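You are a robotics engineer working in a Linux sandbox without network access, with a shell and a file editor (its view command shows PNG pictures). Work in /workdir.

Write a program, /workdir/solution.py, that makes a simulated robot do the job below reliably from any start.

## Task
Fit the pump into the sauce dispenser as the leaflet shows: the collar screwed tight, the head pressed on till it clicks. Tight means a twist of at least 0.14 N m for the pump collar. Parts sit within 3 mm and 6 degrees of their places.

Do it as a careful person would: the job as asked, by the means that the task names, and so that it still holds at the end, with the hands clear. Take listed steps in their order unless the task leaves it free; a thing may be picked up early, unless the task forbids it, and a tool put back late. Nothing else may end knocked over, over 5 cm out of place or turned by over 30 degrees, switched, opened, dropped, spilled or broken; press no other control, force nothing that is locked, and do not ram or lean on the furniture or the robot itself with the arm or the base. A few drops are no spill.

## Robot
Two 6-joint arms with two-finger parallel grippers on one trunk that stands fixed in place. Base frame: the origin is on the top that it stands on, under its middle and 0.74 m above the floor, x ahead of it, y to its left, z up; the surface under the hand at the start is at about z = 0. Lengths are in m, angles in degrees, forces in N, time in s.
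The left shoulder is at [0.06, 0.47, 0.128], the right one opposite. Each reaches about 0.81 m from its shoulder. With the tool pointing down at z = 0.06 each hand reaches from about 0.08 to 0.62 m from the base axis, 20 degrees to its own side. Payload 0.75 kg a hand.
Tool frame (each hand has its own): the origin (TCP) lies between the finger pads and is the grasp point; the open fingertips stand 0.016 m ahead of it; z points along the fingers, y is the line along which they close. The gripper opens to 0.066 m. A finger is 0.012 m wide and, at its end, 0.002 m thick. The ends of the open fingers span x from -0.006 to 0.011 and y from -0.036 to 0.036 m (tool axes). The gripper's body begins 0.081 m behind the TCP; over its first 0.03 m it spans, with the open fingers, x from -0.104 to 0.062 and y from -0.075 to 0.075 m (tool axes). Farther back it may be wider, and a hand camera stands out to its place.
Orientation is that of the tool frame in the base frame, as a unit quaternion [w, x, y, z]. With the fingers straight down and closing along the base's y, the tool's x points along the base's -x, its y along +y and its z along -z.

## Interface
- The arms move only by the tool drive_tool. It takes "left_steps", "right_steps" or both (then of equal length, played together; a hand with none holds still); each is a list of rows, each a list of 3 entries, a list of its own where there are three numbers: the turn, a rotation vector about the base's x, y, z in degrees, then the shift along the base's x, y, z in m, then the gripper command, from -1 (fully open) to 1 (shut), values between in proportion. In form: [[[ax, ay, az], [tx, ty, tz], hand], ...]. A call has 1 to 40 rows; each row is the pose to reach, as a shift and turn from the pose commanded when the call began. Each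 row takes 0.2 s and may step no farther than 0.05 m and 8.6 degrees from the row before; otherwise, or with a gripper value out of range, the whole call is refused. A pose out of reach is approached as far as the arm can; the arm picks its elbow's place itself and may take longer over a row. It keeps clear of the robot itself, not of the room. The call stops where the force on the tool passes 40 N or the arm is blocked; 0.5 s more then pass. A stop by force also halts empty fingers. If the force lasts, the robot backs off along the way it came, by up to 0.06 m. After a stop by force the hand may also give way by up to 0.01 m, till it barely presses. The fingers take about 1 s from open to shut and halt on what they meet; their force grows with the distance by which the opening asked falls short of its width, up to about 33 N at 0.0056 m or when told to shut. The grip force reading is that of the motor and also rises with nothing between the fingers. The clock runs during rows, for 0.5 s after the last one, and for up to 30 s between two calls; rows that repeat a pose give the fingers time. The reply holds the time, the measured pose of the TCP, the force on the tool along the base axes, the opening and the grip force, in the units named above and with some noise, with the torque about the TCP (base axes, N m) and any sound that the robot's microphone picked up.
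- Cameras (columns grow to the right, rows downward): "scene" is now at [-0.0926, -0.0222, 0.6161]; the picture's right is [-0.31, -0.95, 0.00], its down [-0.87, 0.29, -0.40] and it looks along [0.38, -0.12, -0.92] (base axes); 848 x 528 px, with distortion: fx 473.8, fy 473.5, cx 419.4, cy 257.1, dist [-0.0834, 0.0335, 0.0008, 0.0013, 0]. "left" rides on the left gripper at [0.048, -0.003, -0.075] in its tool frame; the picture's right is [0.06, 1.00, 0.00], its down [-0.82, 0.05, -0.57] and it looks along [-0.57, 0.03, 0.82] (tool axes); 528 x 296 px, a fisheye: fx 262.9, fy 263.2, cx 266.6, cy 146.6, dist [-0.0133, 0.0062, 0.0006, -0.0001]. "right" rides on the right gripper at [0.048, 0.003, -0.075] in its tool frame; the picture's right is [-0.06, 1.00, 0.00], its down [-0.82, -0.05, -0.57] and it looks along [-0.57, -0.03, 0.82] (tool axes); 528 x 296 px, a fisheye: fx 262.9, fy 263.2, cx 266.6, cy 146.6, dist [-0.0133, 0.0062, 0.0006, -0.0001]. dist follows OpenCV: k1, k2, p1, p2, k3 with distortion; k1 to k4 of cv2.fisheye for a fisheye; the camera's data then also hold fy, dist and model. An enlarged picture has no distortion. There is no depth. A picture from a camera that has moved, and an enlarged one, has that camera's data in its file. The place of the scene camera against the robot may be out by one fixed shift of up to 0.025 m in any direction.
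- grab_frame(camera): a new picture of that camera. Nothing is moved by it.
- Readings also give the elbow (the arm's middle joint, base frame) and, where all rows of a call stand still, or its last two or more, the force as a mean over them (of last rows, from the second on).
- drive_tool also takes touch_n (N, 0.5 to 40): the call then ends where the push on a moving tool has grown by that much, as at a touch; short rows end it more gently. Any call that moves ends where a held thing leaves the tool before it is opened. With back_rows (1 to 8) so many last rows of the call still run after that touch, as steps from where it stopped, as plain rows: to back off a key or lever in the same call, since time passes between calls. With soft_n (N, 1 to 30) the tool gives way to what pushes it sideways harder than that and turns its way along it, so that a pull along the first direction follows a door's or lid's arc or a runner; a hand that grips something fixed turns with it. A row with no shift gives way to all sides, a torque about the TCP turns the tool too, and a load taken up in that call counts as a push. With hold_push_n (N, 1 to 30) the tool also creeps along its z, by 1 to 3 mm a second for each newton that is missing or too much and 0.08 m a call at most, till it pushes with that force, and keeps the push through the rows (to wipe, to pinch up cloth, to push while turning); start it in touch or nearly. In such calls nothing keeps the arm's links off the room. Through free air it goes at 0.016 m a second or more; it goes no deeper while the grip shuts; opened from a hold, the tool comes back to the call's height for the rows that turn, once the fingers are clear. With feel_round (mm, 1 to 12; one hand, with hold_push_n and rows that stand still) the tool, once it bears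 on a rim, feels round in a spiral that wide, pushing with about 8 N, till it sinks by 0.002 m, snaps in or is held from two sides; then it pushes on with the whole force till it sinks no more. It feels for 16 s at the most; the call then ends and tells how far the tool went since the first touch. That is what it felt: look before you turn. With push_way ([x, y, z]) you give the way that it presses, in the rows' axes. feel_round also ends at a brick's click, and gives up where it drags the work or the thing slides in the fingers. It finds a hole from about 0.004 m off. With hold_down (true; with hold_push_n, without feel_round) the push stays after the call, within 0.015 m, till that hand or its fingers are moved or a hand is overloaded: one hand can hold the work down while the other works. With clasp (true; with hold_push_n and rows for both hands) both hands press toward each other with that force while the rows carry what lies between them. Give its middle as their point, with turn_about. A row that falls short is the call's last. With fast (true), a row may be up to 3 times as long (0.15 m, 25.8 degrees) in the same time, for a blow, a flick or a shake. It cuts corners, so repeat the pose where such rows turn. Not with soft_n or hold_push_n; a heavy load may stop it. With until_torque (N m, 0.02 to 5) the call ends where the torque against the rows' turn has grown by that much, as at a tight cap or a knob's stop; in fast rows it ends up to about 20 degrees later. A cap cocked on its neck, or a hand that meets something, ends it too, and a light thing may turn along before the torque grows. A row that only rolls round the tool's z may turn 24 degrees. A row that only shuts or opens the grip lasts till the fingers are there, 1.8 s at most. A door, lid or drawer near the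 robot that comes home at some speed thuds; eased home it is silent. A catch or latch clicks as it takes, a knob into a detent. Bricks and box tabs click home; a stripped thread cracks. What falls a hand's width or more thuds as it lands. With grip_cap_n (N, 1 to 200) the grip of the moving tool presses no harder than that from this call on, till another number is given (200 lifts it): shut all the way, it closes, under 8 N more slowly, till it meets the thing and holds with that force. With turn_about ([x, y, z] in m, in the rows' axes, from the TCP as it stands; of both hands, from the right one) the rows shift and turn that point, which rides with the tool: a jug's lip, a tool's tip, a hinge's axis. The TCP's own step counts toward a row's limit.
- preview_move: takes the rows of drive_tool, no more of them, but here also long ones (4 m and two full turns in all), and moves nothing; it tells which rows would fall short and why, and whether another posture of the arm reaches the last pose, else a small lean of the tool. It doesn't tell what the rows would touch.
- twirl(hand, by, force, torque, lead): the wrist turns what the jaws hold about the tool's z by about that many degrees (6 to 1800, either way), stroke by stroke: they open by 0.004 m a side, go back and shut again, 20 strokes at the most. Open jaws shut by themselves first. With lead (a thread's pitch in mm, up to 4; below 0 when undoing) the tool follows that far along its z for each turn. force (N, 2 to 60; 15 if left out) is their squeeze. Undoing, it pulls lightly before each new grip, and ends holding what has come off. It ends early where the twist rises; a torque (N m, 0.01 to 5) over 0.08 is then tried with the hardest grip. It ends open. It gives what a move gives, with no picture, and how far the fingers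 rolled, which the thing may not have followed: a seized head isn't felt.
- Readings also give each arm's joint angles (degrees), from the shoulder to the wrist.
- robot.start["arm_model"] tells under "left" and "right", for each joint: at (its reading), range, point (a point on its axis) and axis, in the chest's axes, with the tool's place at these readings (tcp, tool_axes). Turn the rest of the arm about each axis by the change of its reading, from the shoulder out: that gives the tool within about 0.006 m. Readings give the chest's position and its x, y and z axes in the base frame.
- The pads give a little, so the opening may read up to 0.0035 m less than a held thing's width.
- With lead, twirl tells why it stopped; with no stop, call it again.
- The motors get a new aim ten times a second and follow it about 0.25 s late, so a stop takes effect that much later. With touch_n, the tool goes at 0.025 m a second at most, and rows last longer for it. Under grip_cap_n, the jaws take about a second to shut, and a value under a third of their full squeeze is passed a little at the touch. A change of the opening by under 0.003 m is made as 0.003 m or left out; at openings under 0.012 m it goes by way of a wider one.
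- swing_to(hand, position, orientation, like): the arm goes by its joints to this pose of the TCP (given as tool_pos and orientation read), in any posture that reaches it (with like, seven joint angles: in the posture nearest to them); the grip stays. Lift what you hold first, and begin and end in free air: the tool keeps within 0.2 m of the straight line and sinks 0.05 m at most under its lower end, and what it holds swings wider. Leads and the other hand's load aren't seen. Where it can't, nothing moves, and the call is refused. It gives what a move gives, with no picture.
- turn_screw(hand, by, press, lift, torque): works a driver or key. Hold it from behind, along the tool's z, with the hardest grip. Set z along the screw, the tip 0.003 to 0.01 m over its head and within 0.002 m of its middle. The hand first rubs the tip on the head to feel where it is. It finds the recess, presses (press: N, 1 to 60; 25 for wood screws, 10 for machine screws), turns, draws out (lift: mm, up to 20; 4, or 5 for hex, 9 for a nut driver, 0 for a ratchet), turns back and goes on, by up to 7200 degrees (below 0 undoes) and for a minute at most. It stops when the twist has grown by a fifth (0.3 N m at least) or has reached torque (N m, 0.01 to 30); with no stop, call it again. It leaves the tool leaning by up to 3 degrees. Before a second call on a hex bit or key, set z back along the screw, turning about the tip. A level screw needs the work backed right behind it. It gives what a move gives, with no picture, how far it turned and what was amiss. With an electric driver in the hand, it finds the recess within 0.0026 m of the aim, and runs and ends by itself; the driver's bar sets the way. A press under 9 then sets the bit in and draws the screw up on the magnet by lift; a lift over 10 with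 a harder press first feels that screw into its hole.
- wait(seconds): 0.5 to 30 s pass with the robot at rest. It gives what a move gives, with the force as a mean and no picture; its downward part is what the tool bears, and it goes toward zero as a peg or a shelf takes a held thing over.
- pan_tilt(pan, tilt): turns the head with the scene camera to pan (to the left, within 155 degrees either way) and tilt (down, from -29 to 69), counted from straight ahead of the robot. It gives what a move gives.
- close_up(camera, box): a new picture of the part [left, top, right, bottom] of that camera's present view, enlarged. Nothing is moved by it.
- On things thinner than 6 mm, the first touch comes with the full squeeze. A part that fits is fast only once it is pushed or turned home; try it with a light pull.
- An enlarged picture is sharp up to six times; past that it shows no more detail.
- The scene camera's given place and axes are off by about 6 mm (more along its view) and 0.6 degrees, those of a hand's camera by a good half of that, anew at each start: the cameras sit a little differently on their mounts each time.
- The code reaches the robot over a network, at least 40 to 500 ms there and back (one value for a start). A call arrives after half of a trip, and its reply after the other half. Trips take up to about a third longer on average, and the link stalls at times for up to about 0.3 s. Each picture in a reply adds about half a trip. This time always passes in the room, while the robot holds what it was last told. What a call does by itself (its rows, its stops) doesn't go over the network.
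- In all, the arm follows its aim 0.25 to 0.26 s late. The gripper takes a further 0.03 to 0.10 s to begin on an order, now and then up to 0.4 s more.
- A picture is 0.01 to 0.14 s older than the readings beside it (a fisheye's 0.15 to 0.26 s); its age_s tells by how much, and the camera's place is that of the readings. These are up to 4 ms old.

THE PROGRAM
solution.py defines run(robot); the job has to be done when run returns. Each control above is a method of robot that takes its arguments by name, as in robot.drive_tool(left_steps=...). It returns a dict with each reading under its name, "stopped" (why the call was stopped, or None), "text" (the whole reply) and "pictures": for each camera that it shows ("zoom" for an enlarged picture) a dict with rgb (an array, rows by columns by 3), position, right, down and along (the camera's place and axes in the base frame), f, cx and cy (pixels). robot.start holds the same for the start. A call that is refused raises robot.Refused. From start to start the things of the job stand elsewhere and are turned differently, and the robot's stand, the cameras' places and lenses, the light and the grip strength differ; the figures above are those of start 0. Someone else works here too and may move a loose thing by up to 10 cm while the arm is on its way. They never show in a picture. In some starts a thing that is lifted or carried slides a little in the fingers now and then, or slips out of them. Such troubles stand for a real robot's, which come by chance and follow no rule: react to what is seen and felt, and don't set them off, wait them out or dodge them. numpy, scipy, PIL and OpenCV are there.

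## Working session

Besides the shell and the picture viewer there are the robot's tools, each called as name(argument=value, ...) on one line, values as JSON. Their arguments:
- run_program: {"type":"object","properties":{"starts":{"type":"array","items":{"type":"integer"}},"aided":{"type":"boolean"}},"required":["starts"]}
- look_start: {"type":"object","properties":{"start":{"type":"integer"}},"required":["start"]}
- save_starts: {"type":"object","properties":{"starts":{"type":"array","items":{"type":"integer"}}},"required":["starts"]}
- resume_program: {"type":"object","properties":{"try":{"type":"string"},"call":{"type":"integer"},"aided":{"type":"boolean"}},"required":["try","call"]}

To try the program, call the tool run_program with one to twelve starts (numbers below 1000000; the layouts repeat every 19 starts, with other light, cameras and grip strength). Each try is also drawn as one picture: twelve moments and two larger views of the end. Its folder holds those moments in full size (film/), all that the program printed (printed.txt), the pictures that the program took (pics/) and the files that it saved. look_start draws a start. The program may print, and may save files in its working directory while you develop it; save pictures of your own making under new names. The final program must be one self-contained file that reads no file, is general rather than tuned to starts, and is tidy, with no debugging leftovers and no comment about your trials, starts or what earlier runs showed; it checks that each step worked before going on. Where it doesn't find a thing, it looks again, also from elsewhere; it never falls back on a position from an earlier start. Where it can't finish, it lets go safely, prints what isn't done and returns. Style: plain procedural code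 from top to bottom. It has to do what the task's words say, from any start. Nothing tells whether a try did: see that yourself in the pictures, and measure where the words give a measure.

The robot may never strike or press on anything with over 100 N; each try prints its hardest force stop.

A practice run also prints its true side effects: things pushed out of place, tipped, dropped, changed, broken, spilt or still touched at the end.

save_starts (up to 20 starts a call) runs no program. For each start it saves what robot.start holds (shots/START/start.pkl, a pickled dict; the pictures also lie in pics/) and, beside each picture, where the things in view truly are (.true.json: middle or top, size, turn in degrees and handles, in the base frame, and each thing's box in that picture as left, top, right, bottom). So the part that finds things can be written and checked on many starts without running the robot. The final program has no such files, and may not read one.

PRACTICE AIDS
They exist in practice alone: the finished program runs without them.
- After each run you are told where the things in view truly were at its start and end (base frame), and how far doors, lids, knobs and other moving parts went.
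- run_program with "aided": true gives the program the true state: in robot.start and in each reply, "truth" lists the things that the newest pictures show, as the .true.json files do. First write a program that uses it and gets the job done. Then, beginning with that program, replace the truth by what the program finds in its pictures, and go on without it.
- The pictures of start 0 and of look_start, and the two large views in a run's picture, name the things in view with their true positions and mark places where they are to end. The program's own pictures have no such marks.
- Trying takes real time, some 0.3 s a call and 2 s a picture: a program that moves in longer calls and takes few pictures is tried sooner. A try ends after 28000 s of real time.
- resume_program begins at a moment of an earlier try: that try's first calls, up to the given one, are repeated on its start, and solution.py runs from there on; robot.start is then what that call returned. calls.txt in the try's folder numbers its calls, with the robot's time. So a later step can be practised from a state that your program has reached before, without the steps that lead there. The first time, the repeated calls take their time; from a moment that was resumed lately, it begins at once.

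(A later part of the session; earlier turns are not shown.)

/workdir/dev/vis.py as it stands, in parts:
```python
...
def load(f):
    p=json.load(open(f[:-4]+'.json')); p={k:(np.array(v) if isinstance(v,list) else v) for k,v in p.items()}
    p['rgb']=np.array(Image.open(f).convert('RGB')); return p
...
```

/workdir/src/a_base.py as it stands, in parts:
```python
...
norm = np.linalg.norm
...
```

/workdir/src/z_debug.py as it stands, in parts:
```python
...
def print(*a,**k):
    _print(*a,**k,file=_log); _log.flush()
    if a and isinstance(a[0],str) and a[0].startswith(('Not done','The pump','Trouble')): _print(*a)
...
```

```bash
cd /workdir && cat src/g_run.py src/z_debug.py build.sh dev/ed.py dev/lg.sh; ls dev; ls runs/037_start71
```

```text
# ------------------------------------------------------------------ the job

def begin(robot):
    """Take in the first readings, and lift the hands over everything on the table."""
    for record in (now, things, fitted, held):
        record.clear()
    pictures = robot.start["pictures"]
    now.update(robot=robot, read={}, grip=dict.fromkeys(HANDS, -1.0), skew=dict.fromkeys(HANDS, np.eye(4)),
               scene_error=np.eye(4), scene_stated=stated_pose(pictures["scene"]), checked=set(), hand="left",
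               troubles=[], goal=(None, None))
    take_readings(robot.start)
    now["aim"] = {hand: turn(rotvec(now["read"][hand][:3, :3].round())) for hand in HANDS}
    now["ordered"] = {hand: wrist_solution(hand, now["read"][hand]) for hand in HANDS}
    now["mount"] = {hand: inv(now["read"][hand]) @ stated_pose(pictures[hand]) for hand in HANDS}


def calibrate():
    """Check the three cameras against the robot's own body, and clear the scene camera's view."""
    for hand in HANDS:
        calibrated = calibrate_mount(hand)
        park(hand)
        need(calibrated or calibrate_mount(hand), f"the {hand} camera does not show the fingers")
    take_readings(now["robot"].pan_tilt(pan=0, tilt=69))
    whole_scene()
    need(calibrate_scene(), "the scene camera does not show the foot of its mast")


def back_off():
    """After trouble: get the working hand free. It keeps a part that it holds, unless that is down on its seat."""
    hand = now["hand"]
    now["checked"].discard(hand)
    if not holding():
        set_grip(hand, OPEN)
    elif "dispenser" in things:
        sideways, up, _, _ = offset(held_pose(), WAYS[held["name"]]["seat"])
        if sideways < 12 and up < 8:
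            leave(held["name"])
    if tool_pose(hand)[2, 3] < 0.25:
        lift(hand)


def attempt(step, *arguments):
    """Carry out a step, beginning it again after trouble; True if it has worked."""
    now["troubles"].clear()
    for _ in range(6):
        try:
            step(*arguments)
            return True
        except (RuntimeError, now["robot"].Refused) as trouble:
            print(f"Trouble: {trouble}.")
            now["troubles"].append(now["goal"])
            back_off()
    return False


def run(robot):
    begin(robot)
    steps = [("checking the cameras", calibrate),
             ("putting the barrel in", fit_part, "barrel"),
             ("putting the spring in", fit_part, "spring"),
             ("putting the plunger in", fit_part, "plunger"),
             ("putting the collar on", fit_part, "collar"),
             ("screwing the collar tight", screw_collar),
             ("pressing the head on", fit_head)]
    while steps and attempt(*steps[0][1:]):
        steps.pop(0)
    attempt(set_down)
    for hand in HANDS:
        park(hand)
    if steps:
        print("Not done: " + ", ".join(step[0] for step in steps) + ".")
    else:
        print("The pump is fitted: the collar is tight and the head has clicked on.")


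# ---- development hooks
import json, pickle, time, traceback
from PIL import Image
np.set_printoptions(precision=4,suppress=True,linewidth=200)
DBG={'n':0,'t0':time.time()}
_print=print
_log=open('log.txt','a')
def print(*a,**k):
    _print(*a,**k,file=_log); _log.flush()
    if a and isinstance(a[0],str) and a[0].startswith(('Not done','The pump','Trouble')): _print(*a)
def label(model):
    return '+'.join(next((k for k,v in SHAPES.items() if v is s),'other')[:4] for s,_ in model)
def mmv(v): return np.round(np.array(v)*1e3,1).tolist()
_match=match
def match(model,T,picture,span,doubt,blockers=()):
    t=time.process_time(); U,q=_match(model,T,picture,span,doubt,blockers)
    if picture is not None:
        DBG['n']+=1
        pickle.dump(dict(jpg=cv2.imencode('.jpg',picture['rgb'],[1,95])[1],model=model,T=T,U=U,q=q,span=span,doubt=doubt,blockers=blockers,name=label(model),cam={k:picture[k] for k in('T','f','cx','cy','camera')}),open('ov_%03d.pkl'%DBG['n'],'wb'))
    print('    m#%d'%DBG['n'],picture and picture['camera'],label(model),'q %.2f'%q,'d',mmv(U[:3,3]-T[:3,3]),'rot',rotvec(U[:3,:3]@T[:3,:3].T).round(1).tolist(),'t=%.0f'%now['reply']['time'],'(%.1fs)'%(time.process_time()-t))
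    return U,q
class Spy:
    def __init__(s,r): s.r=r; s.start=r.start; s.Refused=r.Refused; s.n=0
    def __getattr__(s,k):
        def f(**kw):
            s.n+=1; r=getattr(s.r,k)(**kw)
            if r.get('truth'): DBG['truth']=r['truth']
            with open('calls.pkl','ab') as out: pickle.dump((s.n,k,kw,{a:b for a,b in r.items() if a!='pictures'}),out)
            extra={a:b for a,b in r.items() if a not in s.start and a not in('truth',) and 'joints allow' not in a and 'of its own' not in a and 'mean force' not in a and a!='stops so far' and k!='preview_move'}
            if extra or r.get('stopped'): print('  call',s.n,k,r.get('stopped'),extra)
            return r
        return f
def truth(name):
    for t in DBG.get('truth') or ():
        if name in t['name']: return [t[k] for k in('centre','yaw','tilt','foot_top_z')]
def traced(name,after=None,before=False):
    f=globals()[name]
    def g(*a,**k):
        args=[x for x in a if isinstance(x,(str,int,float))]
        if before: print('>',name,args,'call',now['robot'].n,'t=%.0f real=%.0f'%(now['reply']['time'],time.time()-DBG['t0']))
        r=f(*a,**k)
        if after: print('  <',name,args,after(r,*a))
        return r
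    globals()[name]=g
def state(hand):
    r=now['reply']; return 'p %s F %s tw %.3f w %.1f/%.0f q6 %.0f'%(mmv(tool_pose(hand)[:3,3]),r[hand+'_contact_force'],twist(hand),opening(hand)*1e3,r[hand+'_finger_force'],r[hand+'_joint angles'][-1])
def rel(T):
    D=inv(things['dispenser'])@T; return 'rel %s tilt %s yaw %.1f'%(mmv(D[:3,3]),np.degrees(D[:2,2]).round(1),bearing(D[:,0]))
def snapshot():
    pickle.dump(dict(now={k:v for k,v in now.items() if k not in('robot','reply')},things=things,fitted=fitted,held=held,start=now['robot'].start),open('state_%d.pkl'%now['robot'].n,'wb'))
    return ''
for n in ('fit_part','screw_collar','fit_head','take','bring','set_down','check_hand','back_off','find_label','press','right_head','let_go','inspect','sink'): traced(n,before=True)
traced('survey',lambda r:{k:mmv(v[:3,3])+[round(bearing(v[:,0]))] for k,v in things.items()})
traced('attempt',lambda r,*a:(r,snapshot()))
traced('best_grip',lambda r,n,T:(r[0],round(angle_between(r[1][:3,2],-UP)),joints_for(r[0],T@r[1]).round().tolist()))
traced('within_reach',lambda r,*a:r)
traced('stroke_plans',lambda r:r[:1])
traced('see_dispenser',lambda r,h,s:(rel(held_pose()) if held else '')+' skew %s %s '%(mmv(now['skew'][h][:3,3]),rotvec(now['skew'][h][:3,:3]).round(1))+state(h)+(' TRUTH %s'%truth(held['name']) if held and DBG.get('truth') else ''))
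traced('lower',lambda r,h,T:'err %s '%mmv(tool_pose(h)[:3,3]-T[:3,3])+state(h))
traced('see_part',lambda r,h,n,z:(None if r is None else rel(r),truth(n)))
traced('close_in',lambda r,n,h,g,T:'err %s %s '%(mmv((inv(tool_pose(h))@r@g)[:3,3]),rotvec((inv(tool_pose(h))@r@g)[:3,:3]).round(1))+state(h))
traced('roll',lambda r,h,a:state(h)); traced('bear_down',lambda r,h,*a:state(h)+' lean %s'%np.degrees(tool_pose(h)[:2,2]).round(1))
traced('read_label',lambda r,p:(r,bearing(things['dispenser'][:,0])))
_travel=travel
def travel(h,T):
    r=_travel(h,T)
    if not r: print('  travel FAILED',h,mmv(T[:3,3]),state(h))
    return r
_run=run
def run(robot):
    try: _run(Spy(robot))
    except Exception as e: print(traceback.format_exc()); _print("CRASH",repr(e))
    print('end real=%.0f'%(time.time()-DBG['t0']),'calls',now['robot'].n,'t',now['reply']['time'])
def resume(robot,path):
    S=pickle.load(open(path,'rb')); robot=Spy(robot); first=robot.start; robot.start=S['start']
    now.update(S['now'],robot=robot); things.update(S['things']); fitted.update(S['fitted']); held.update(S['held']); take_readings(first)
    return robot
#!/bin/bash
# usage: build.sh [dev file]  -> solution.py
cd /workdir
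if [ -z "$1" ]; then cat src/[a-y]_*.py > solution.py; else cat src/[a-z]_*.py $@ > solution.py; fi
python3 -m py_compile solution.py && rm -rf __pycache__ && wc -l solution.py
def sub(p,old,new):
    s=open(p).read(); assert s.count(old)==1,(p,old,s.count(old)); open(p,'w').write(s.replace(old,new))
def between(p,a,b,new):
    s=open(p).read(); i=s.index(a); j=s.index(b,i) if b else len(s); open(p,'w').write(s[:i]+new+s[j:])
A,B,C,D,P,F,G,Z=['/workdir/src/'+n+'.py' for n in 'a_base b_vision c_arm d_search e_plan f_steps g_run z_debug'.split()]
#!/bin/bash
# lg.sh run from-pattern nlines [m]
f=/workdir/runs/$1/log.txt; n=$(grep -n -m1 -F "$2" $f | cut -d: -f1)
tail -n +${n:-1} $f | { if [ "$4" = m ]; then cat; else grep -v "m#"; fi; } | sed "s/np.float64//g; s/'//g; s/  */ /g; s/, /,/g" | cut -c1-${W:-250} | head -${3:-60}
aim1.py
aim2.py
aim3.py
bundle.py
c1.py
c2.py
c3.py
c4.py
data.py
e1.py
e10.py
e11.py
e12.py
e13.py
e14.py
e15.py
e2.py
e3.py
e4.py
e5.py
e6.py
e7.py
e8.py
e9.py
ed.py
explib.py
f1.py
faces.pkl
fit0.py
h1.py
i1.py
i2.py
i3.py
i4.py
i5.py
i6.py
i7.py
i8.py
l1.py
l2.py
lab1.py
lab2.py
lg.sh
m1.py
m2.py
m3.py
m4.py
m5.py
mont.py
none.py
off.py
old_steps.py
ov.py
plot.py
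q1.py
q2.py
q3.py
q4.py
q5.py
s1.py
s2.py
s3.py
s4.py
s5.py
s6.py
s7.py
s8.py
scene_err.pkl
selfc.pkl
sp1.py
sp2.py
sp3.py
st.py
t_plan.py
vis.py
calls.pkl
calls.txt
film
film.png
log.txt
ov_001.pkl
ov_002.pkl
ov_003.pkl
ov_004.pkl
ov_005.pkl
ov_006.pkl
ov_007.pkl
ov_008.pkl
ov_009.pkl
ov_010.pkl
ov_011.pkl
ov_012.pkl
ov_013.pkl
ov_014.pkl
ov_015.pkl
ov_016.pkl
ov_017.pkl
ov_018.pkl
ov_019.pkl
ov_020.pkl
ov_021.pkl
ov_022.pkl
ov_023.pkl
ov_024.pkl
ov_025.pkl
ov_026.pkl
ov_027.pkl
ov_028.pkl
ov_029.pkl
ov_030.pkl
ov_031.pkl
ov_032.pkl
ov_033.pkl
ov_034.pkl
ov_035.pkl
ov_036.pkl
ov_037.pkl
ov_038.pkl
ov_039.pkl
ov_040.pkl
ov_041.pkl
ov_042.pkl
ov_043.pkl
ov_044.pkl
ov_045.pkl
ov_046.pkl
ov_047.pkl
ov_048.pkl
ov_049.pkl
ov_050.pkl
ov_051.pkl
ov_052.pkl
ov_053.pkl
ov_054.pkl
ov_055.pkl
ov_056.pkl
ov_057.pkl
ov_058.pkl
ov_059.pkl
ov_060.pkl
ov_061.pkl
ov_062.pkl
ov_063.pkl
ov_064.pkl
ov_065.pkl
ov_066.pkl
ov_067.pkl
ov_068.pkl
ov_069.pkl
ov_070.pkl
ov_071.pkl
ov_072.pkl
ov_073.pkl
ov_074.pkl
ov_075.pkl
ov_076.pkl
ov_077.pkl
ov_078.pkl
ov_079.pkl
ov_080.pkl
ov_081.pkl
ov_082.pkl
ov_083.pkl
ov_084.pkl
ov_085.pkl
ov_086.pkl
ov_087.pkl
ov_088.pkl
ov_089.pkl
ov_090.pkl
ov_091.pkl
ov_092.pkl
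ov_093.pkl
ov_094.pkl
ov_095.pkl
ov_096.pkl
ov_097.pkl
ov_098.pkl
ov_099.pkl
ov_100.pkl
ov_101.pkl
ov_102.pkl
ov_103.pkl
ov_104.pkl
ov_105.pkl
ov_106.pkl
ov_107.pkl
ov_108.pkl
ov_109.pkl
ov_110.pkl
ov_111.pkl
ov_112.pkl
ov_113.pkl
pics
printed.txt
solution.py
state_211.pkl
state_67.pkl
state_7.pkl
```

```bash
cd /workdir && W=220 dev/lg.sh 037_start71 "fit_part ['spring']" 90 m; cat runs/037_start71/printed.txt
```

```text
> fit_part [spring] call 67 t=84 real=230
 m#27 scene leaf q 0.75 d [0.2,-0.1,-0.1] rot [1.0,0.1,-0.0] t=88 (0.1s)
 m#28 scene disp+barr q 0.71 d [0.7,0.2,-1.0] rot [0.5,-0.2,0.2] t=88 (0.7s)
 m#29 scene bloc q 0.98 d [0.5,0.1,-0.6] rot [0.2,-0.1,-0.0] t=88 (0.4s)
 m#30 scene coll q 0.83 d [-1.1,0.9,2.8] rot [0.3,0.2,-0.0] t=88 (0.3s)
 m#31 scene head q 0.69 d [1.8,-1.3,-2.1] rot [-0.2,-0.3,0.0] t=88 (0.2s)
 m#32 scene plun q 0.71 d [1.3,0.2,-1.4] rot [0.2,0.4,-0.0] t=88 (0.3s)
 m#33 scene spri q 0.56 d [1.8,0.5,-2.1] rot [-0.0,0.2,-0.0] t=88 (0.3s)
 < survey [] {leaflet: [661.3,125.1,0.0,-89],dispenser: [353.9,-116.4,0.0,-15],block: [424.6,134.8,0.0,-70],collar: [158.6,-189.8,0.0,0],head: [445.4,-362.7,0.0,149],plunger: [445.1,78.4,26.0,-70],spring: [424.9,134.7,26
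> bring [spring] call 76 t=88 real=256
> take [spring] call 76 t=88 real=256
 < within_reach [left] True
 < best_grip [spring] (left,39,[-53.0,18.0,108.0,50.0,34.0,-80.0])
> check_hand [left] call 77 t=88 real=258
 m#34 left disp+barr q 0.67 d [-5.5,0.1,-1.1] rot [0.1,0.9,-1.3] t=98 (0.6s)
 < see_dispenser [left,0.03] skew [-0.6,-0.2,-0.2] [-1.2 -0.4 -0.9] p [313.3,-50.9,249.3] F [-8.3,15.1,-6.4] tw 0.017 w 66.0/0 q6 4
 m#35 left spri q 0.52 d [1.0,3.9,-1.8] rot [-0.2,0.2,-0.0] t=103 (0.5s)
 m#36 left spri q 0.53 d [0.4,0.2,0.5] rot [-0.3,0.1,0.0] t=105 (0.2s)
 m#37 left spri q 0.48 d [15.2,-1.5,-6.0] rot [-0.1,0.2,-0.1] t=111 (0.1s)
 m#38 left spri q 0.39 d [-2.0,0.1,0.5] rot [-0.0,0.0,-0.0] t=114 (0.1s)
 m#39 left spri q 0.41 d [0.8,-0.3,-0.0] rot [0.1,0.2,-0.2] t=120 (0.1s)
 < close_in [spring,left] err [-2.7,-1.2,0.5] [0.4 0.1 0.2] p [435.0,139.7,56.4] F [-2.1,1.5,4.8] tw 0.111 w 15.6/33 q6 74
 m#40 left spri q 0.42 d [-5.6,3.0,2.2] rot [-1.7,0.9,0.1] t=124 (0.1s)
 m#41 left spri q 0.43 d [1.9,-3.0,-1.0] rot [-0.9,-0.4,-0.0] t=127 (0.2s)
 m#42 left disp+barr q 0.58 d [1.8,1.0,-0.4] rot [-0.2,0.1,0.9] t=127 (0.5s)
 < see_dispenser [left,0.025] rel [-28.5,22.5,159.8] tilt [-1.2 0.8] yaw -106.5 skew [-1.3,-2.3,-0.4] [-0.8 -0.4 -0.1] p [327.8,-85.0,195.9] F [-4.2,9.2,-1.5] tw -0.032 w 15.6/33 q6 6
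 m#43 left spri q 0.45 d [0.8,-1.1,-0.4] rot [-0.2,-0.3,-0.0] t=135 (0.2s)
 m#44 left disp+barr q 0.55 d [-0.8,0.2,0.1] rot [0.3,0.2,-0.1] t=135 (0.4s)
 < see_dispenser [left,0.005] rel [1.1,-0.4,144.6] tilt [-0.8 0.3] yaw -104.9 skew [-0.8,-1.8,-0.6] [-0.9 -0.7 -0.2] p [350.4,-114.0,181.2] F [9.8,-21.7,2.2] tw 0.059 w 15.6/33 q6 6
 m#45 left spri q 0.42 d [-0.0,-0.0,-0.0] rot [-0.1,0.0,-0.0] t=139 (0.1s)
 m#46 left disp+barr q 0.56 d [0.2,-0.0,-0.0] rot [0.0,-0.0,-0.0] t=139 (0.3s)
 < see_dispenser [left,0.005] rel [-0.2,0.3,144.9] tilt [-0.1 0.2] yaw -105.1 skew [-0.6,-1.8,-0.8] [-0.9 -0.8 -0.2] p [349.7,-113.3,181.5] F [0.4,-4.4,3.6] tw -0.050 w 15.6/33 q6 6
> sink [spring,255] call 116 t=139 real=379
 < bear_down [left,(0.005)] p [349.4,-113.4,176.5] F [0.3,-1.1,4.6] tw 0.069 w 15.6/33 q6 6 lean [ 19.4 -29.8]
 < bear_down [left,(0.005)] p [350.0,-114.3,171.2] F [5.4,-11.5,9.8] tw 0.043 w 15.6/33 q6 6 lean [ 19.8 -29.9]
 < bear_down [left,(0.005)] p [350.1,-114.5,171.1] F [2.6,-9.2,12.5] tw -0.131 w 15.6/34 q6 6 lean [ 19.9 -30. ]
 < bear_down [left,(0.005)] p [349.8,-113.9,171.0] F [4.2,-7.4,12.7] tw -0.153 w 15.6/33 q6 6 lean [ 19.9 -30. ]
 < bear_down [left,(0.005)] p [349.9,-114.7,170.7] F [2.1,-5.0,13.7] tw -0.097 w 15.3/33 q6 6 lean [ 19.5 -30. ]
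 < bear_down [left,(-0.0071970040890953066)] p [349.4,-113.3,170.5] F [-4.9,12.7,-0.3] tw 0.046 w 15.3/32 q6 6 lean [ 19.1 -29.1]
 < lower [left] err [-0.4,0.5,10.9] p [349.4,-113.3,170.5] F [-4.9,12.7,-0.3] tw 0.046 w 15.3/32 q6 6
Trouble: the part has slipped out of the fingers.
> back_off [] call 123 t=149 real=418
> fit_part [spring] call 130 t=158 real=437
 m#47 scene leaf q 0.74 d [0.1,0.0,-0.1] rot [1.0,0.1,-0.0] t=163 (0.2s)
 m#48 scene disp+barr q 0.73 d [1.7,-1.2,-2.2] rot [-0.1,-0.2,-0.4] t=163 (0.5s)
 m#49 scene bloc q 0.98 d [-0.1,1.3,-0.6] rot [0.2,-0.1,-0.0] t=163 (0.3s)
 m#50 scene coll q 0.83 d [-1.2,0.9,3.0] rot [0.2,0.2,0.0] t=163 (0.4s)
 m#51 scene head q 0.69 d [1.9,-1.3,-2.2] rot [-0.2,-0.3,-0.0] t=163 (0.3s)
 m#52 scene plun q 0.71 d [0.8,1.3,-1.6] rot [0.2,0.5,0.0] t=163 (0.4s)
 m#53 scene spri q 0.09 d [-1.7,-16.1,-0.1] rot [-0.3,0.2,0.0] t=163 (0.4s)
 m#54 scene spri q 0.20 d [17.0,10.5,0.0] rot [-0.1,-0.8,-0.0] t=163 (0.3s)
 m#55 scene spri q 0.22 d [25.8,-31.8,0.3] rot [0.0,-0.8,0.0] t=163 (0.3s)
 m#56 scene spri q 0.18 d [28.7,-21.2,0.3] rot [-0.0,-0.0,1.2] t=163 (0.3s)
 m#57 scene spri q 0.06 d [8.4,23.5,-0.2] rot [-0.0,0.0,1.6] t=163 (0.4s)
 m#58 scene spri q 0.05 d [0.2,-6.1,-0.1] rot [0.0,0.0,-0.4] t=163 (0.2s)
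 < survey [] {leaflet: [661.2,125.1,0.0,-89],dispenser: [354.1,-117.2,0.0,-15],block: [424.0,136.0,0.0,-70],collar: [158.6,-189.9,0.0,0],head: [445.4,-362.7,0.0,149],plunger: [444.5,79.5,26.0,-70]}
> bring [spring] call 144 t=163 real=475
> take [spring] call 144 t=163 real=475
> check_hand [right] call 144 t=163 real=475
 m#59 right spri q 0.00 d [0.0,0.0,0.0] rot [0.0,0.0,0.0] t=174 (0.0s)
 m#60 right spri q 0.00 d [0.0,0.0,0.0] rot [0.0,0.0,0.0] t=174 (0.0s)
 m#61 right spri q 0.50 d [7.7,-0.2,0.8] rot [-0.0,-0.1,0.4] t=174 (0.2s)
Trouble: neither hand can take the spring.
> back_off [] call 149 t=174 real=484
> fit_part [spring] call 150 t=177 real=486
 m#62 scene leaf q 0.74 d [0.1,0.0,-0.1] rot [1.0,0.1,0.0] t=180 (0.2s)
 m#63 scene disp+barr q 0.73 d [1.6,-0.4,-2.2] rot [-0.1,-0.2,-0.0] t=180 (0.6s)
 m#64 scene bloc q 0.98 d [0.5,0.1,-0.6] rot [0.2,-0.1,0.0] t=180 (0.4s)
 m#65 scene coll q 0.83 d [-1.1,1.0,2.8] rot [0.3,0.2,-0.0] t=180 (0.4s)
 m#66 scene head q 0.69 d [1.9,-1.3,-2.1] rot [-0.2,-0.3,0.0] t=180 (0.3s)
 m#67 scene plun q 0.69 d [1.4,0.2,-1.5] rot [0.2,0.4,-0.0] t=180 (0.4s)
 m#68 scene spri q 0.00 d [0.0,0.0,0.0] rot [0.0,0.0,0.0] t=180 (0.0s)
 m#69 scene spri q 0.10 d [2.4,13.3,-0.6] rot [-0.0,-0.0,-0.0] t=180 (0.4s)
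 m#70 scene spri q 0.18 d [16.4,1.5,-0.0] rot [-0.1,-0.7,-0.0] t=180 (0.3s)
 m#71 scene spri q 0.20 d [25.9,-31.9,-0.1] rot [0.0,-0.7,-0.0] t=180 (0.3s)
 m#72 scene spri q 0.17 d [28.8,-21.1,0.3] rot [0.0,0.0,3.0] t=180 (0.3s)
 m#73 scene spri q 0.10 d [8.9,22.1,-0.2] rot [-0.0,0.0,-0.6] t=180 (0.3s)
 m#74 scene spri q 0.04 d [-0.5,-0.8,0.0] rot [0.0,0.0,0.4] t=180 (0.3s)
 < survey [] {leaflet: [661.2,125.1,0.0,-89],dispenser: [354.1,-117.2,0.0,-15],block: [424.0,136.0,0.0,-70],collar: [158.6,-189.8,0.0,0],head: [445.4,-362.7,0.0,149],plunger: [444.5,79.5,26.0,-70],spring: [618.2,-81.0,10
> bring [spring] call 165 t=180 real=519
> take [spring] call 165 t=180 real=519
Trouble: neither hand can take the spring.
> back_off [] call 165 t=180 real=519
> fit_part [spring] call 166 t=190 real=522
 m#75 scene leaf q 0.74 d [0.1,0.0,-0.1] rot [1.0,0.1,-0.0] t=190 (0.2s)
 m#76 scene disp+barr q 0.73 d [1.6,-0.4,-2.2] rot [-0.1,-0.2,-0.0] t=190 (0.6s)
 m#77 scene bloc q 0.98 d [0.5,0.1,-0.6] rot [0.2,-0.1,-0.0] t=190 (0.4s)
 m#78 scene coll q 0.83 d [-1.2,0.9,3.0] rot [0.2,0.2,0.0] t=190 (0.4s)
 m#79 scene head q 0.68 d [1.9,-1.3,-2.2] rot [-0.2,-0.3,0.0] t=190 (0.3s)
 m#80 scene plun q 0.70 d [1.3,0.2,-1.4] rot [0.1,0.4,-0.0] t=190 (0.3s)
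Trouble: the part has slipped out of the fingers.
Trouble: neither hand can take the spring.
Trouble: neither hand can take the spring.
Trouble: neither hand can take the spring.
Trouble: neither hand can take the spring.
Trouble: neither hand can take the spring.
Not done: putting the spring in, putting the plunger in, putting the collar on, screwing the collar tight, pressing the head on.
```

View /workdir/runs/037_start71/film.png

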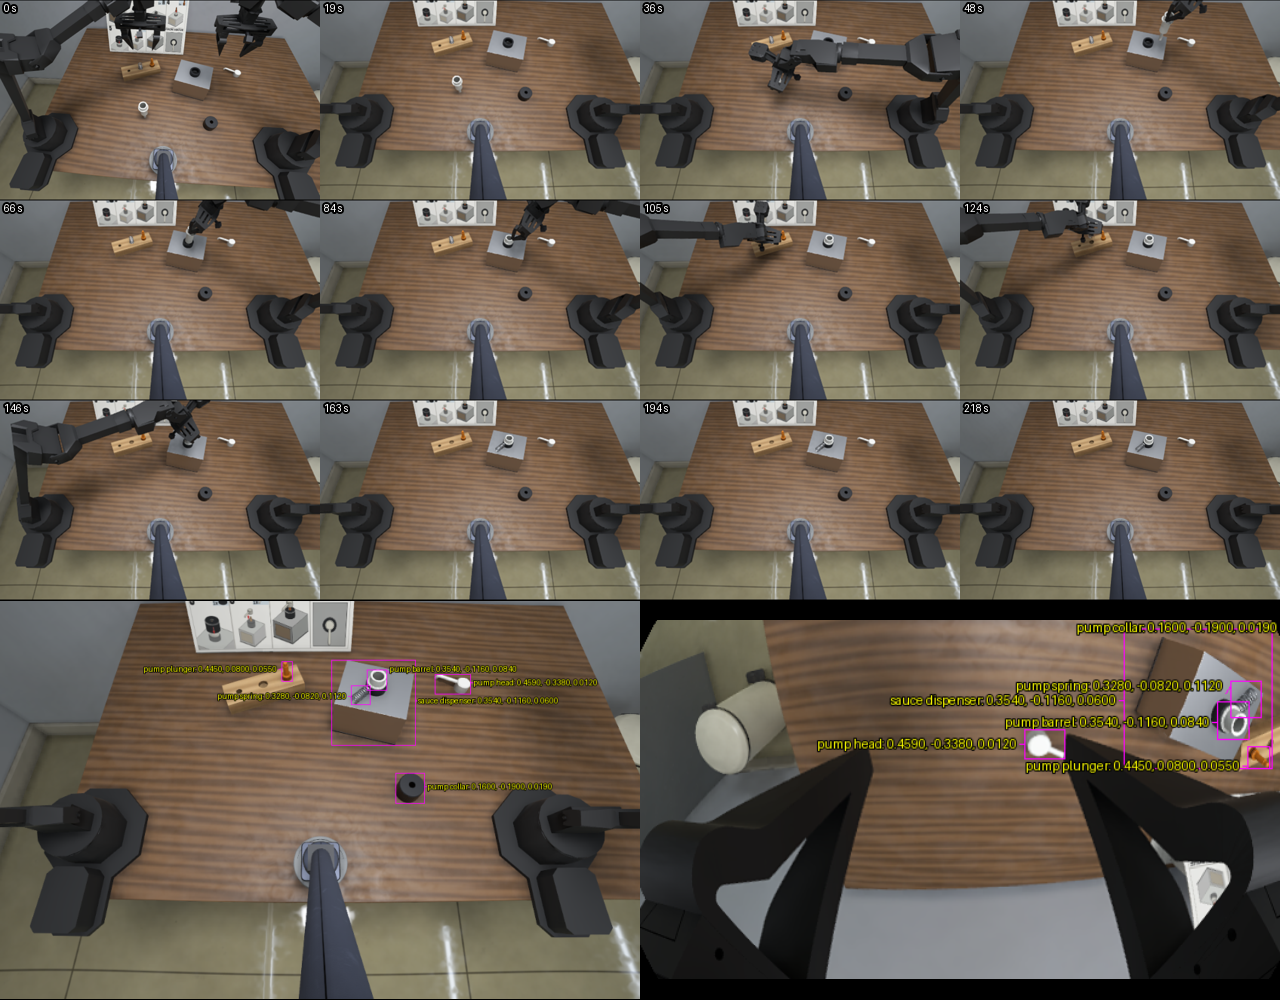

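```bash
cd /workdir && python3 -m dev.ov 3 420 037_start71 35-43 && grep -h "close_in \['spring'" runs/03[27]*/log.txt | sed "s/np.float64//g" | cut -c1-200
```

```text
  < close_in ['spring', 'left'] err [-2.3, -0.3, -1.7] [-0.3 -0.   0.1] p [135.1, 193.0, 63.6] F [0.1, -1.8, 2.3] tw 0.034 w 18.4/33 q6 57
  < close_in ['spring', 'left'] err [-1.8, -0.2, -1.2] [ 0.3 -0.   0.1] p [330.5, 195.4, 62.9] F [1.0, -0.4, 4.8] tw 0.057 w 18.6/33 q6 -2
  < close_in ['spring', 'left'] err [-0.0, 0.6, 0.8] [-0.3  0.2  0.2] p [242.6, 191.7, 66.5] F [-0.4, 0.6, 4.7] tw -0.040 w 18.5/30 q6 -38
  < close_in ['spring', 'left'] err [-0.5, 0.8, 0.6] [0.3 0.1 0.1] p [308.9, 143.8, 67.2] F [0.8, -0.2, -0.2] tw 0.072 w 18.6/28 q6 29
  < close_in ['spring', 'left'] err [1.4, -0.4, 0.2] [-0.1  0.1 -0.4] p [294.4, 209.7, 69.1] F [-5.0, 1.8, 0.2] tw -0.048 w 18.4/33 q6 -84
  < close_in ['spring', 'right'] err [0.8, -0.5, 0.5] [0.4 0.3 0.1] p [112.9, 140.5, 64.4] F [-1.1, -8.6, 1.2] tw 0.046 w 18.6/27 q6 -7
  < close_in ['spring', 'right'] err [0.1, 1.2, -0.4] [-0.2  0.1 -0. ] p [69.4, 160.5, 62.3] F [0.0, -0.8, 2.2] tw 0.025 w 18.3/33 q6 0
  < close_in ['spring', 'left'] err [-0.8, 1.2, -1.1] [ 0.3  0.2 -0.1] p [302.1, 237.1, 62.0] F [2.1, -0.1, 4.9] tw -0.076 w 18.5/33 q6 -44
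  < close_in ['spring', 'right'] err [-0.5, 0.2, -1.7] [ 0.1 -0.1 -0.4] p [188.9, 157.5, 61.0] F [1.0, 1.0, 2.7] tw 0.051 w 18.6/29 q6 -6
  < close_in ['spring', 'left'] err [1.4, 0.9, 1.4] [ 0.1  0.4 -0.3] p [229.4, 216.9, 65.9] F [1.4, -2.8, 0.0] tw -0.018 w 18.5/33 q6 2
  < close_in ['spring', 'left'] err [1.2, 0.1, 1.4] [ 0.   0.7 -0.2] p [143.5, 207.9, 62.1] F [-1.2, -1.6, -0.3] tw -0.092 w 18.5/33 q6 -57
  < close_in ['spring', 'left'] err [-0.1, 1.3, -0.7] [0.3 0.2 0.5] p [271.9, 229.8, 62.5] F [-1.4, 1.0, 0.0] tw -0.068 w 18.5/33 q6 -44
  < close_in ['spring', 'left'] err [1.8, -0.6, -2.1] [ 0.   0.5 -0.3] p [334.2, 192.5, 64.1] F [-7.3, 6.8, -0.2] tw 0.073 w 18.6/33 q6 -3
  < close_in ['spring', 'left'] err [0.0, -0.8, -0.1] [ 0.1  0.2 -0.1] p [294.3, 211.3, 68.1] F [-3.8, 1.6, 0.8] tw -0.051 w 18.4/33 q6 -84
  < close_in ['spring', 'right'] err [-1.1, 0.2, -1.5] [-0.1  0.1  0.1] p [69.2, 159.4, 60.3] F [0.1, 22.9, 0.3] tw -0.011 w 18.3/33 q6 0
  < close_in ['spring', 'left'] err [-1.4, 1.5, 0.9] [ 0.7  0.3 -0.1] p [301.5, 238.7, 64.6] F [3.7, -2.9, -0.2] tw 0.054 w 18.5/33 q6 -44
  < close_in ['spring', 'right'] err [0.1, -0.1, -0.3] [0.  0.1 0.4] p [188.3, 157.6, 62.3] F [3.9, 16.6, 1.1] tw -0.040 w 18.6/30 q6 -7
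  < close_in ['spring', 'right'] err [-0.3, 0.5, 0.4] [-0.1  0.3  0. ] p [230.1, 122.5, 67.2] F [-0.8, 2.1, 3.8] tw -0.043 w 18.5/30 q6 -8
  < close_in ['spring', 'left'] err [-0.2, 0.7, -0.0] [ 0.5  0.3 -0.1] p [344.8, 196.4, 64.4] F [-2.9, 5.1, 0.8] tw 0.074 w 18.5/28 q6 75
  < close_in ['spring', 'left'] err [-2.7, -1.2, 0.5] [0.4 0.1 0.2] p [435.0, 139.7, 56.4] F [-2.1, 1.5, 4.8] tw 0.111 w 15.6/33 q6 74
  < close_in ['spring', 'left'] err [-1.4, 1.0, -1.9] [0.3 0.1 0.1] p [302.5, 162.3, 61.7] F [2.9, -2.7, 5.3] tw -0.045 w 18.5/33 q6 -25
  < close_in ['spring', 'left'] err [0.7, 0.2, 0.1] [-0.   0.3 -0. ] p [252.1, 187.5, 66.1] F [5.9, -5.9, 0.3] tw 0.023 w 18.5/33 q6 -35
  < close_in ['spring', 'right'] err [0.8, 0.4, 1.9] [ 0.1  0.2 -0.3] p [134.1, 170.5, 69.5] F [-1.3, -3.3, 0.0] tw 0.087 w 18.5/32 q6 -14
  < close_in ['spring', 'left'] err [0.8, -0.0, -0.9] [ 0.4  0.3 -0.4] p [298.7, 246.5, 64.7] F [-3.4, 3.3, -0.1] tw 0.061 w 18.6/33 q6 -56
```

View /workdir/pics/m.png

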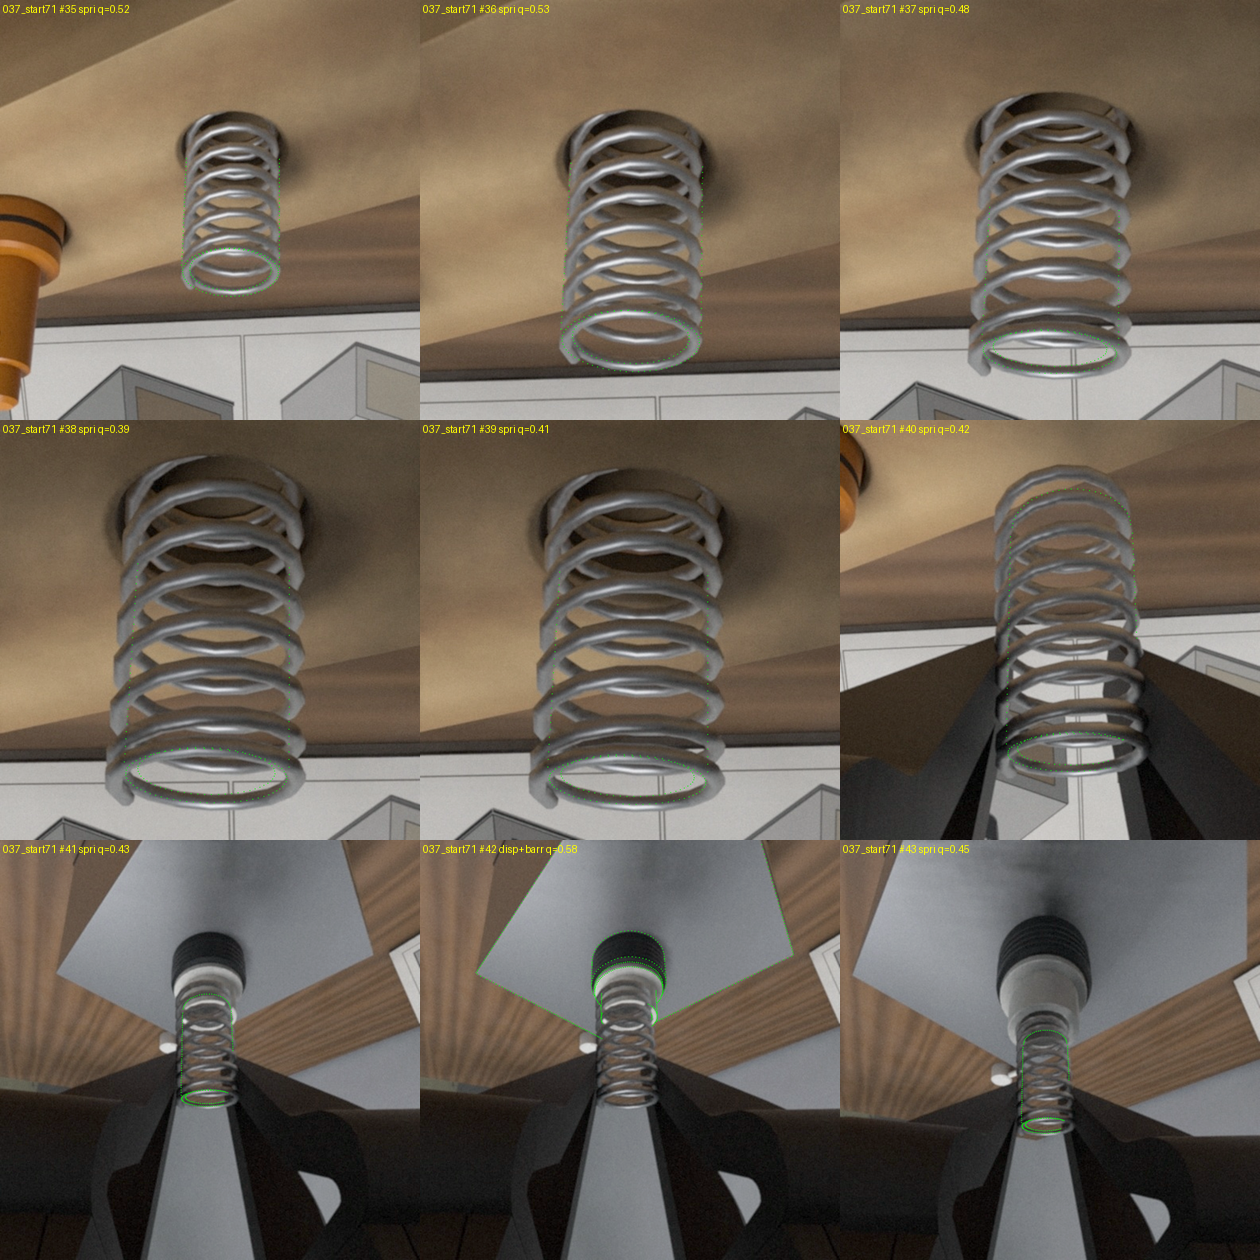

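```bash
cd /workdir && cat dev/ov.py dev/st.py; nproc; for p in barrel plunger collar head; do echo $p; grep -h "close_in \['$p'" runs/03[0127]*/log.txt | sed 's/.* w \([0-9.]*\)\/.*/\1/' | sort -n | uniq -c | tr '\n' ';' | sed 's/  */ /g'; echo; done
```

```text
from dev.off import *
import cv2,glob
from PIL import Image,ImageDraw
ns=load_core(); globals().update(ns); np.set_printoptions(precision=2,suppress=True,linewidth=200)
def rec(run,n):
    d=pickle.load(open(f'runs/{run}/ov_{n:03d}.pkl','rb'))
    return d,add_gradients(dict(d['cam'],rgb=cv2.imdecode(d['jpg'],1)))
def draw(p,model,T,blockers=(),k=2,colour=(0,255,0),im=None,gamma=0.8):
    if im is None: im=cv2.resize((255*(p['rgb']/255.)**gamma).astype(np.uint8),None,fx=k,fy=k,interpolation=cv2.INTER_CUBIC)
    if model:
        for u in outline(model,T,p,blockers)[1]: cv2.circle(im,tuple(((u+.5)*k-.5).round().astype(int).tolist()),1,colour,-1)
    return im
def sheet(items,cols=3,size=520,out='pics/m.png'):
    ims=[(t,Image.fromarray(i)) for t,i in items]; rows=(len(ims)+cols-1)//cols
    h=min(size,max(int(size*i.height/i.width) for _,i in ims)); M=Image.new('RGB',(cols*size,rows*h))
    for k,(t,i) in enumerate(ims):
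        s=min(size/i.width,h/i.height); i=i.resize((int(s*i.width),int(s*i.height)),Image.LANCZOS); ImageDraw.Draw(i).text((3,3),t,fill=(255,255,0)); M.paste(i,(k%cols*size,k//cols*h))
    M.save(out)
if __name__=='__main__':
    cols,size=int(sys.argv[1]),int(sys.argv[2]); items=[]
    for a in sys.argv[3:]:
        if 'start' in a: run=a; continue
        if a[0]=='p':
            for f in sorted(glob.glob(f'runs/{run}/pics/{int(a[1:]):03d}_*.png')): items.append((f[5:],np.array(Image.open(f).convert('RGB'))))
            continue
        if a[0]=='f':
            f=sorted(glob.glob(f'runs/{run}/film/*'))[int(a[1:])]; items.append((f[5:],np.array(Image.open(f).convert('RGB')))); continue
        raw=a[0]=='r'; a=a.lstrip('r')
        for n in range(int(a.split('-')[0]),int(a.split('-')[-1])+1):
            d,p=rec(run,n); items.append(('%s #%d %s q=%.2f'%(run,n,d['name'],d['q']),draw(p,None if raw else d['model'],d['U'],d['blockers'])))
    sheet(items,cols,size)
from dev.off import *
ns=load_core(); globals().update(ns); np.set_printoptions(precision=3,suppress=True,linewidth=200)
def calls(run):
    f=open(f'runs/{run}/calls.pkl','rb'); out={}
    while True:
        try: n,k,kw,r=pickle.load(f)
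        except EOFError: return out
        out[n]=(k,kw,r)
def state(run,n,at=None):
    S=pickle.load(open(f'runs/{run}/state_{n}.pkl','rb'))
    for r,k in ((now,'now'),(things,'things'),(fitted,'fitted'),(held,'held')): r.clear(); r.update(S[k])
    now['robot']=Fake(S['start']); C=calls(run); at=at or n
    while 'left_tool_pos' not in C[at][2]: at-=1
    take_readings(C[at][2]); return C
2
barrel
 5 30.4; 3 30.5; 4 30.6; 15 30.7; 8 30.8; 1 30.9; 1 31.0;
plunger
 2 11.3; 1 11.4; 6 11.5; 8 11.6; 4 11.7; 5 11.8;
collar
 1 51.0; 2 51.1; 2 51.2; 1 51.3; 2 51.4; 2 51.6; 5 51.7; 5 51.8; 5 51.9;
head
 4 32.4; 12 32.5; 2 32.6; 2 32.7; 2 32.9; 3 33.0; 1 33.1;
```

```bash
cd /workdir && cat > dev/re1.py <<'EOF'
from dev.ov import *
import sys,os
# how far do accepted matches lie from the expected pose, relative to span
rows=[]
for run in sorted(os.listdir('runs')):
    if run[:3] not in ('031','032','037'): continue
    for f in sorted(glob.glob(f'runs/{run}/ov_*.pkl')):
        d=pickle.load(open(f,'rb'))
        if d['cam']['camera']=='scene': continue
        s=np.linalg.norm(d['U'][:3,3]-d['T'][:3,3])
        rows.append((d['name'][:4],d['span'],s/d['span'],d['q'],run,int(f[-7:-4]),tuple(d['doubt'])))
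from collections import defaultdict
G=defaultdict(list)
for r in rows: G[r[0],r[1],r[6]].append(r)
for k,v in sorted(G.items()):
    a=np.array([r[2]*r[1]*1e3 for r in v]); q=np.array([r[3] for r in v])
    print(k,len(v),'shift mm p50 %.1f p90 %.1f max %.1f | q min %.2f p10 %.2f med %.2f'%(np.median(a),np.percentile(a,90),a.max(),q.min(),np.percentile(q,10),np.median(q)),[(r[4][2:],r[5],round(r[2]*r[1]*1e3,1)) for r in v if r[2]>1.2][:5])
EOF
python3 -m dev.re1
```

```text
('barr', 0.005, (3, 3, 1.5, 3)) 146 shift mm p50 0.6 p90 1.2 max 5.4 | q min 0.39 p10 0.51 med 0.56 []
('barr', 0.005, (15, 15, 2, 8)) 28 shift mm p50 0.6 p90 1.2 max 1.5 | q min 0.47 p10 0.52 med 0.61 []
('barr', 0.006, (1, 6, 1.5, 8)) 26 shift mm p50 0.7 p90 0.9 max 1.2 | q min 0.57 p10 0.58 med 0.62 []
('barr', 0.008, (15, 15, 2, 8)) 26 shift mm p50 0.6 p90 1.7 max 2.0 | q min 0.58 p10 0.60 med 0.64 []
('barr', 0.025, (15, 15, 2, 8)) 26 shift mm p50 3.2 p90 10.0 max 24.3 | q min 0.58 p10 0.62 med 0.67 []
('coll', 0.005, (3, 3, 1.5, 3)) 215 shift mm p50 0.1 p90 1.0 max 6.5 | q min 0.10 p10 0.55 med 0.64 [('2_start63', 150, np.float64(6.5)), ('2_start63', 156, np.float64(6.5))]
('coll', 0.005, (15, 15, 2, 8)) 25 shift mm p50 0.7 p90 1.0 max 1.4 | q min 0.61 p10 0.66 med 0.70 []
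('coll', 0.006, (1, 6, 1.5, 8)) 157 shift mm p50 0.5 p90 1.1 max 2.0 | q min 0.56 p10 0.59 med 0.64 []
('coll', 0.008, (15, 15, 2, 8)) 25 shift mm p50 0.7 p90 1.1 max 1.6 | q min 0.60 p10 0.68 med 0.72 []
('coll', 0.015, (8, 8, 12, 12)) 3 shift mm p50 2.5 p90 5.0 max 5.7 | q min 0.12 p10 0.12 med 0.14 []
('coll', 0.025, (15, 5, 2.5, 8)) 1 shift mm p50 3.5 p90 3.5 max 3.5 | q min 0.67 p10 0.67 med 0.67 []
('coll', 0.025, (15, 15, 2, 8)) 25 shift mm p50 6.8 p90 10.2 max 13.5 | q min 0.61 p10 0.70 med 0.76 []
('disp', 0.005, (5, 5, 1.5, 1.5)) 521 shift mm p50 0.6 p90 1.6 max 8.8 | q min 0.11 p10 0.56 med 0.62 [('2_start63', 133, np.float64(8.8)), ('7_start61', 121, np.float64(6.8))]
('disp', 0.006, (5, 5, 1.5, 1.5)) 133 shift mm p50 0.6 p90 2.3 max 9.0 | q min 0.44 p10 0.47 med 0.55 [('2_start64', 111, np.float64(9.0))]
('disp', 0.008, (5, 5, 1, 1)) 4 shift mm p50 1.1 p90 1.6 max 1.7 | q min 0.73 p10 0.74 med 0.78 []
('disp', 0.015, (15, 15, 4, 4)) 99 shift mm p50 1.2 p90 2.2 max 5.5 | q min 0.47 p10 0.53 med 0.61 []
('disp', 0.025, (15, 15, 4, 4)) 127 shift mm p50 1.9 p90 4.4 max 10.0 | q min 0.52 p10 0.66 med 0.76 []
('disp', 0.028, (15, 15, 4, 4)) 24 shift mm p50 3.5 p90 6.5 max 7.5 | q min 0.55 p10 0.56 med 0.60 []
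('disp', 0.03, (15, 15, 4, 4)) 91 shift mm p50 6.1 p90 21.8 max 31.0 | q min 0.52 p10 0.62 med 0.71 []
('head', 0.005, (3, 3, 1.5, 3)) 126 shift mm p50 0.1 p90 0.9 max 2.2 | q min 0.51 p10 0.56 med 0.62 []
('head', 0.005, (15, 15, 2, 8)) 28 shift mm p50 0.5 p90 0.9 max 1.2 | q min 0.60 p10 0.63 med 0.72 []
('head', 0.006, (1, 6, 1.5, 8)) 24 shift mm p50 0.5 p90 0.9 max 1.3 | q min 0.54 p10 0.59 med 0.69 []
('head', 0.008, (15, 15, 2, 8)) 26 shift mm p50 0.6 p90 1.3 max 2.8 | q min 0.65 p10 0.70 med 0.75 []
('head', 0.025, (15, 15, 2, 8)) 28 shift mm p50 5.5 p90 9.6 max 40.3 | q min 0.07 p10 0.69 med 0.77 [('1_start39', 123, np.float64(35.7)), ('2_start65', 128, np.float64(40.3))]
('othe', 0.012, (4, 4, 0.25, 0.25)) 52 shift mm p50 4.0 p90 7.3 max 11.5 | q min 0.76 p10 0.81 med 0.90 []
('plun', 0.005, (3, 3, 1.5, 3)) 135 shift mm p50 0.2 p90 0.7 max 2.3 | q min 0.37 p10 0.47 med 0.54 []
('plun', 0.005, (15, 15, 2, 8)) 26 shift mm p50 0.4 p90 0.6 max 0.8 | q min 0.56 p10 0.57 med 0.67 []
('plun', 0.006, (1, 6, 1.5, 8)) 25 shift mm p50 0.6 p90 0.8 max 1.0 | q min 0.50 p10 0.54 med 0.61 []
('plun', 0.008, (15, 15, 2, 8)) 25 shift mm p50 0.6 p90 1.0 max 1.7 | q min 0.62 p10 0.64 med 0.71 []
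('plun', 0.025, (15, 15, 2, 8)) 25 shift mm p50 2.5 p90 5.1 max 8.8 | q min 0.63 p10 0.65 med 0.71 []
('spri', 0.005, (3, 3, 1.5, 3)) 157 shift mm p50 0.4 p90 2.2 max 6.8 | q min 0.31 p10 0.39 med 0.44 [('7_start71', 40, np.float64(6.8))]
('spri', 0.005, (15, 15, 1, 8)) 32 shift mm p50 0.8 p90 1.5 max 16.4 | q min 0.39 p10 0.44 med 0.47 [('7_start71', 37, np.float64(16.4))]
('spri', 0.006, (1, 6, 1.5, 8)) 25 shift mm p50 1.1 p90 2.7 max 3.3 | q min 0.38 p10 0.41 med 0.51 []
('spri', 0.008, (15, 15, 1, 8)) 26 shift mm p50 0.8 p90 1.9 max 7.6 | q min 0.46 p10 0.48 med 0.53 []
('spri', 0.015, (8, 8, 12, 12)) 3 shift mm p50 5.3 p90 7.7 max 8.3 | q min 0.40 p10 0.40 med 0.40 []
('spri', 0.025, (15, 5, 2.5, 8)) 3 shift mm p50 0.0 p90 6.2 max 7.7 | q min 0.00 p10 0.00 med 0.00 []
('spri', 0.025, (15, 15, 1, 8)) 26 shift mm p50 3.4 p90 5.5 max 11.8 | q min 0.49 p10 0.52 med 0.55 []
```

```bash
cd /workdir && cat > dev/re2.py <<'EOF'
import re,glob,sys
for f in sorted(sum((glob.glob(f'runs/{p}_*/log.txt') for p in sys.argv[1:]),[])):
    s=open(f).read(); out=[]
    for m in re.finditer(r"> sink \['(\w+)'.*?(?=\n> |\nTrouble)",s,re.S):
        errs=re.findall(r"< lower \['\w+'\] err \[(.*?)\]",m.group(0))
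        out.append(m.group(1)[:2]+':'+'/'.join(e.split(',')[2].strip() for e in errs))
    print(f[5:-8],' '.join(out),'| snaps',len(re.findall("snap",s)),'| trouble',len(re.findall('Trouble',s)),'|',re.findall(r'end real.*',s))
EOF
python3 -m dev.re2 031 032 037
```

```text
031_start39  | snaps 1 | trouble 1 | ['end real=1389 calls 397 t 690.0']
031_start43  | snaps 1 | trouble 0 | ['end real=1259 calls 349 t 603.9']
032_start57  | snaps 1 | trouble 0 | ['end real=1203 calls 345 t 502.0']
032_start58  | snaps 1 | trouble 1 | ['end real=1317 calls 440 t 558.0']
032_start59  | snaps 1 | trouble 0 | ['end real=1187 calls 348 t 484.3']
032_start60  | snaps 1 | trouble 0 | ['end real=1286 calls 361 t 518.4']
032_start61  | snaps 1 | trouble 0 | ['end real=1260 calls 349 t 524.7']
032_start62  | snaps 1 | trouble 0 | ['end real=1290 calls 377 t 543.8']
032_start63  | snaps 0 | trouble 6 | ['end real=1382 calls 386 t 572.8']
032_start64  | snaps 1 | trouble 0 | ['end real=1556 calls 454 t 626.2']
032_start65  | snaps 1 | trouble 2 | ['end real=1496 calls 442 t 678.6']
032_start66  | snaps 1 | trouble 0 | ['end real=1165 calls 360 t 494.8']
032_start67  | snaps 1 | trouble 0 | ['end real=1136 calls 340 t 468.8']
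032_start68  | snaps 1 | trouble 0 | ['end real=1334 calls 347 t 593.4']
037_start58 ba:-2.0 sp:-2.2 pl:-2.8 co:-0.7 | snaps 1 | trouble 0 | ['end real=1253 calls 379 t 480.8']
037_start61 ba:-1.5 sp:0.4 pl:-1.5 co:-1.5 | snaps 1 | trouble 0 | ['end real=1345 calls 362 t 531.6']
037_start63 ba:-1.6 sp:14.7/1.2 pl:1.3 co:-0.7 | snaps 1 | trouble 0 | ['end real=1439 calls 364 t 592.5']
037_start64 ba:-1.9 sp:-2.8 pl:1.4 co:-0.6 | snaps 1 | trouble 0 | ['end real=1324 calls 363 t 505.4']
037_start65 ba:0.7 sp:-0.4 pl:-1.0 co:-1.9 | snaps 1 | trouble 0 | ['end real=1484 calls 426 t 621.1']
037_start69 ba:-1.4 sp:-1.5 pl:-2.3 co:-0.4 | snaps 1 | trouble 0 | ['end real=1293 calls 358 t 492.9']
037_start70 ba:1.1 sp:-2.3 pl:-2.6 co:-1.6 | snaps 1 | trouble 0 | ['end real=1362 calls 382 t 549.0']
037_start71 ba:-0.6 sp:10.9 | snaps 0 | trouble 6 | ['end real=617 calls 211 t 217.8']
037_start72 ba:-0.2 sp:-1.6 pl:-1.1 co:-0.8 | snaps 1 | trouble 0 | ['end real=1389 calls 399 t 514.2']
037_start73 ba:-1.3 sp:-3.7 pl:-1.3 co:-2.7 | snaps 1 | trouble 0 | ['end real=1525 calls 372 t 600.6']
037_start74 ba:0.4 sp:-2.3 pl:0.0 co:-3.1 | snaps 1 | trouble 0 | ['end real=1358 calls 391 t 514.1']
037_start75 ba:0.5 sp:-2.5 pl:0.1 co:-0.3 | snaps 1 | trouble 0 | ['end real=1273 calls 332 t 469.4']
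```

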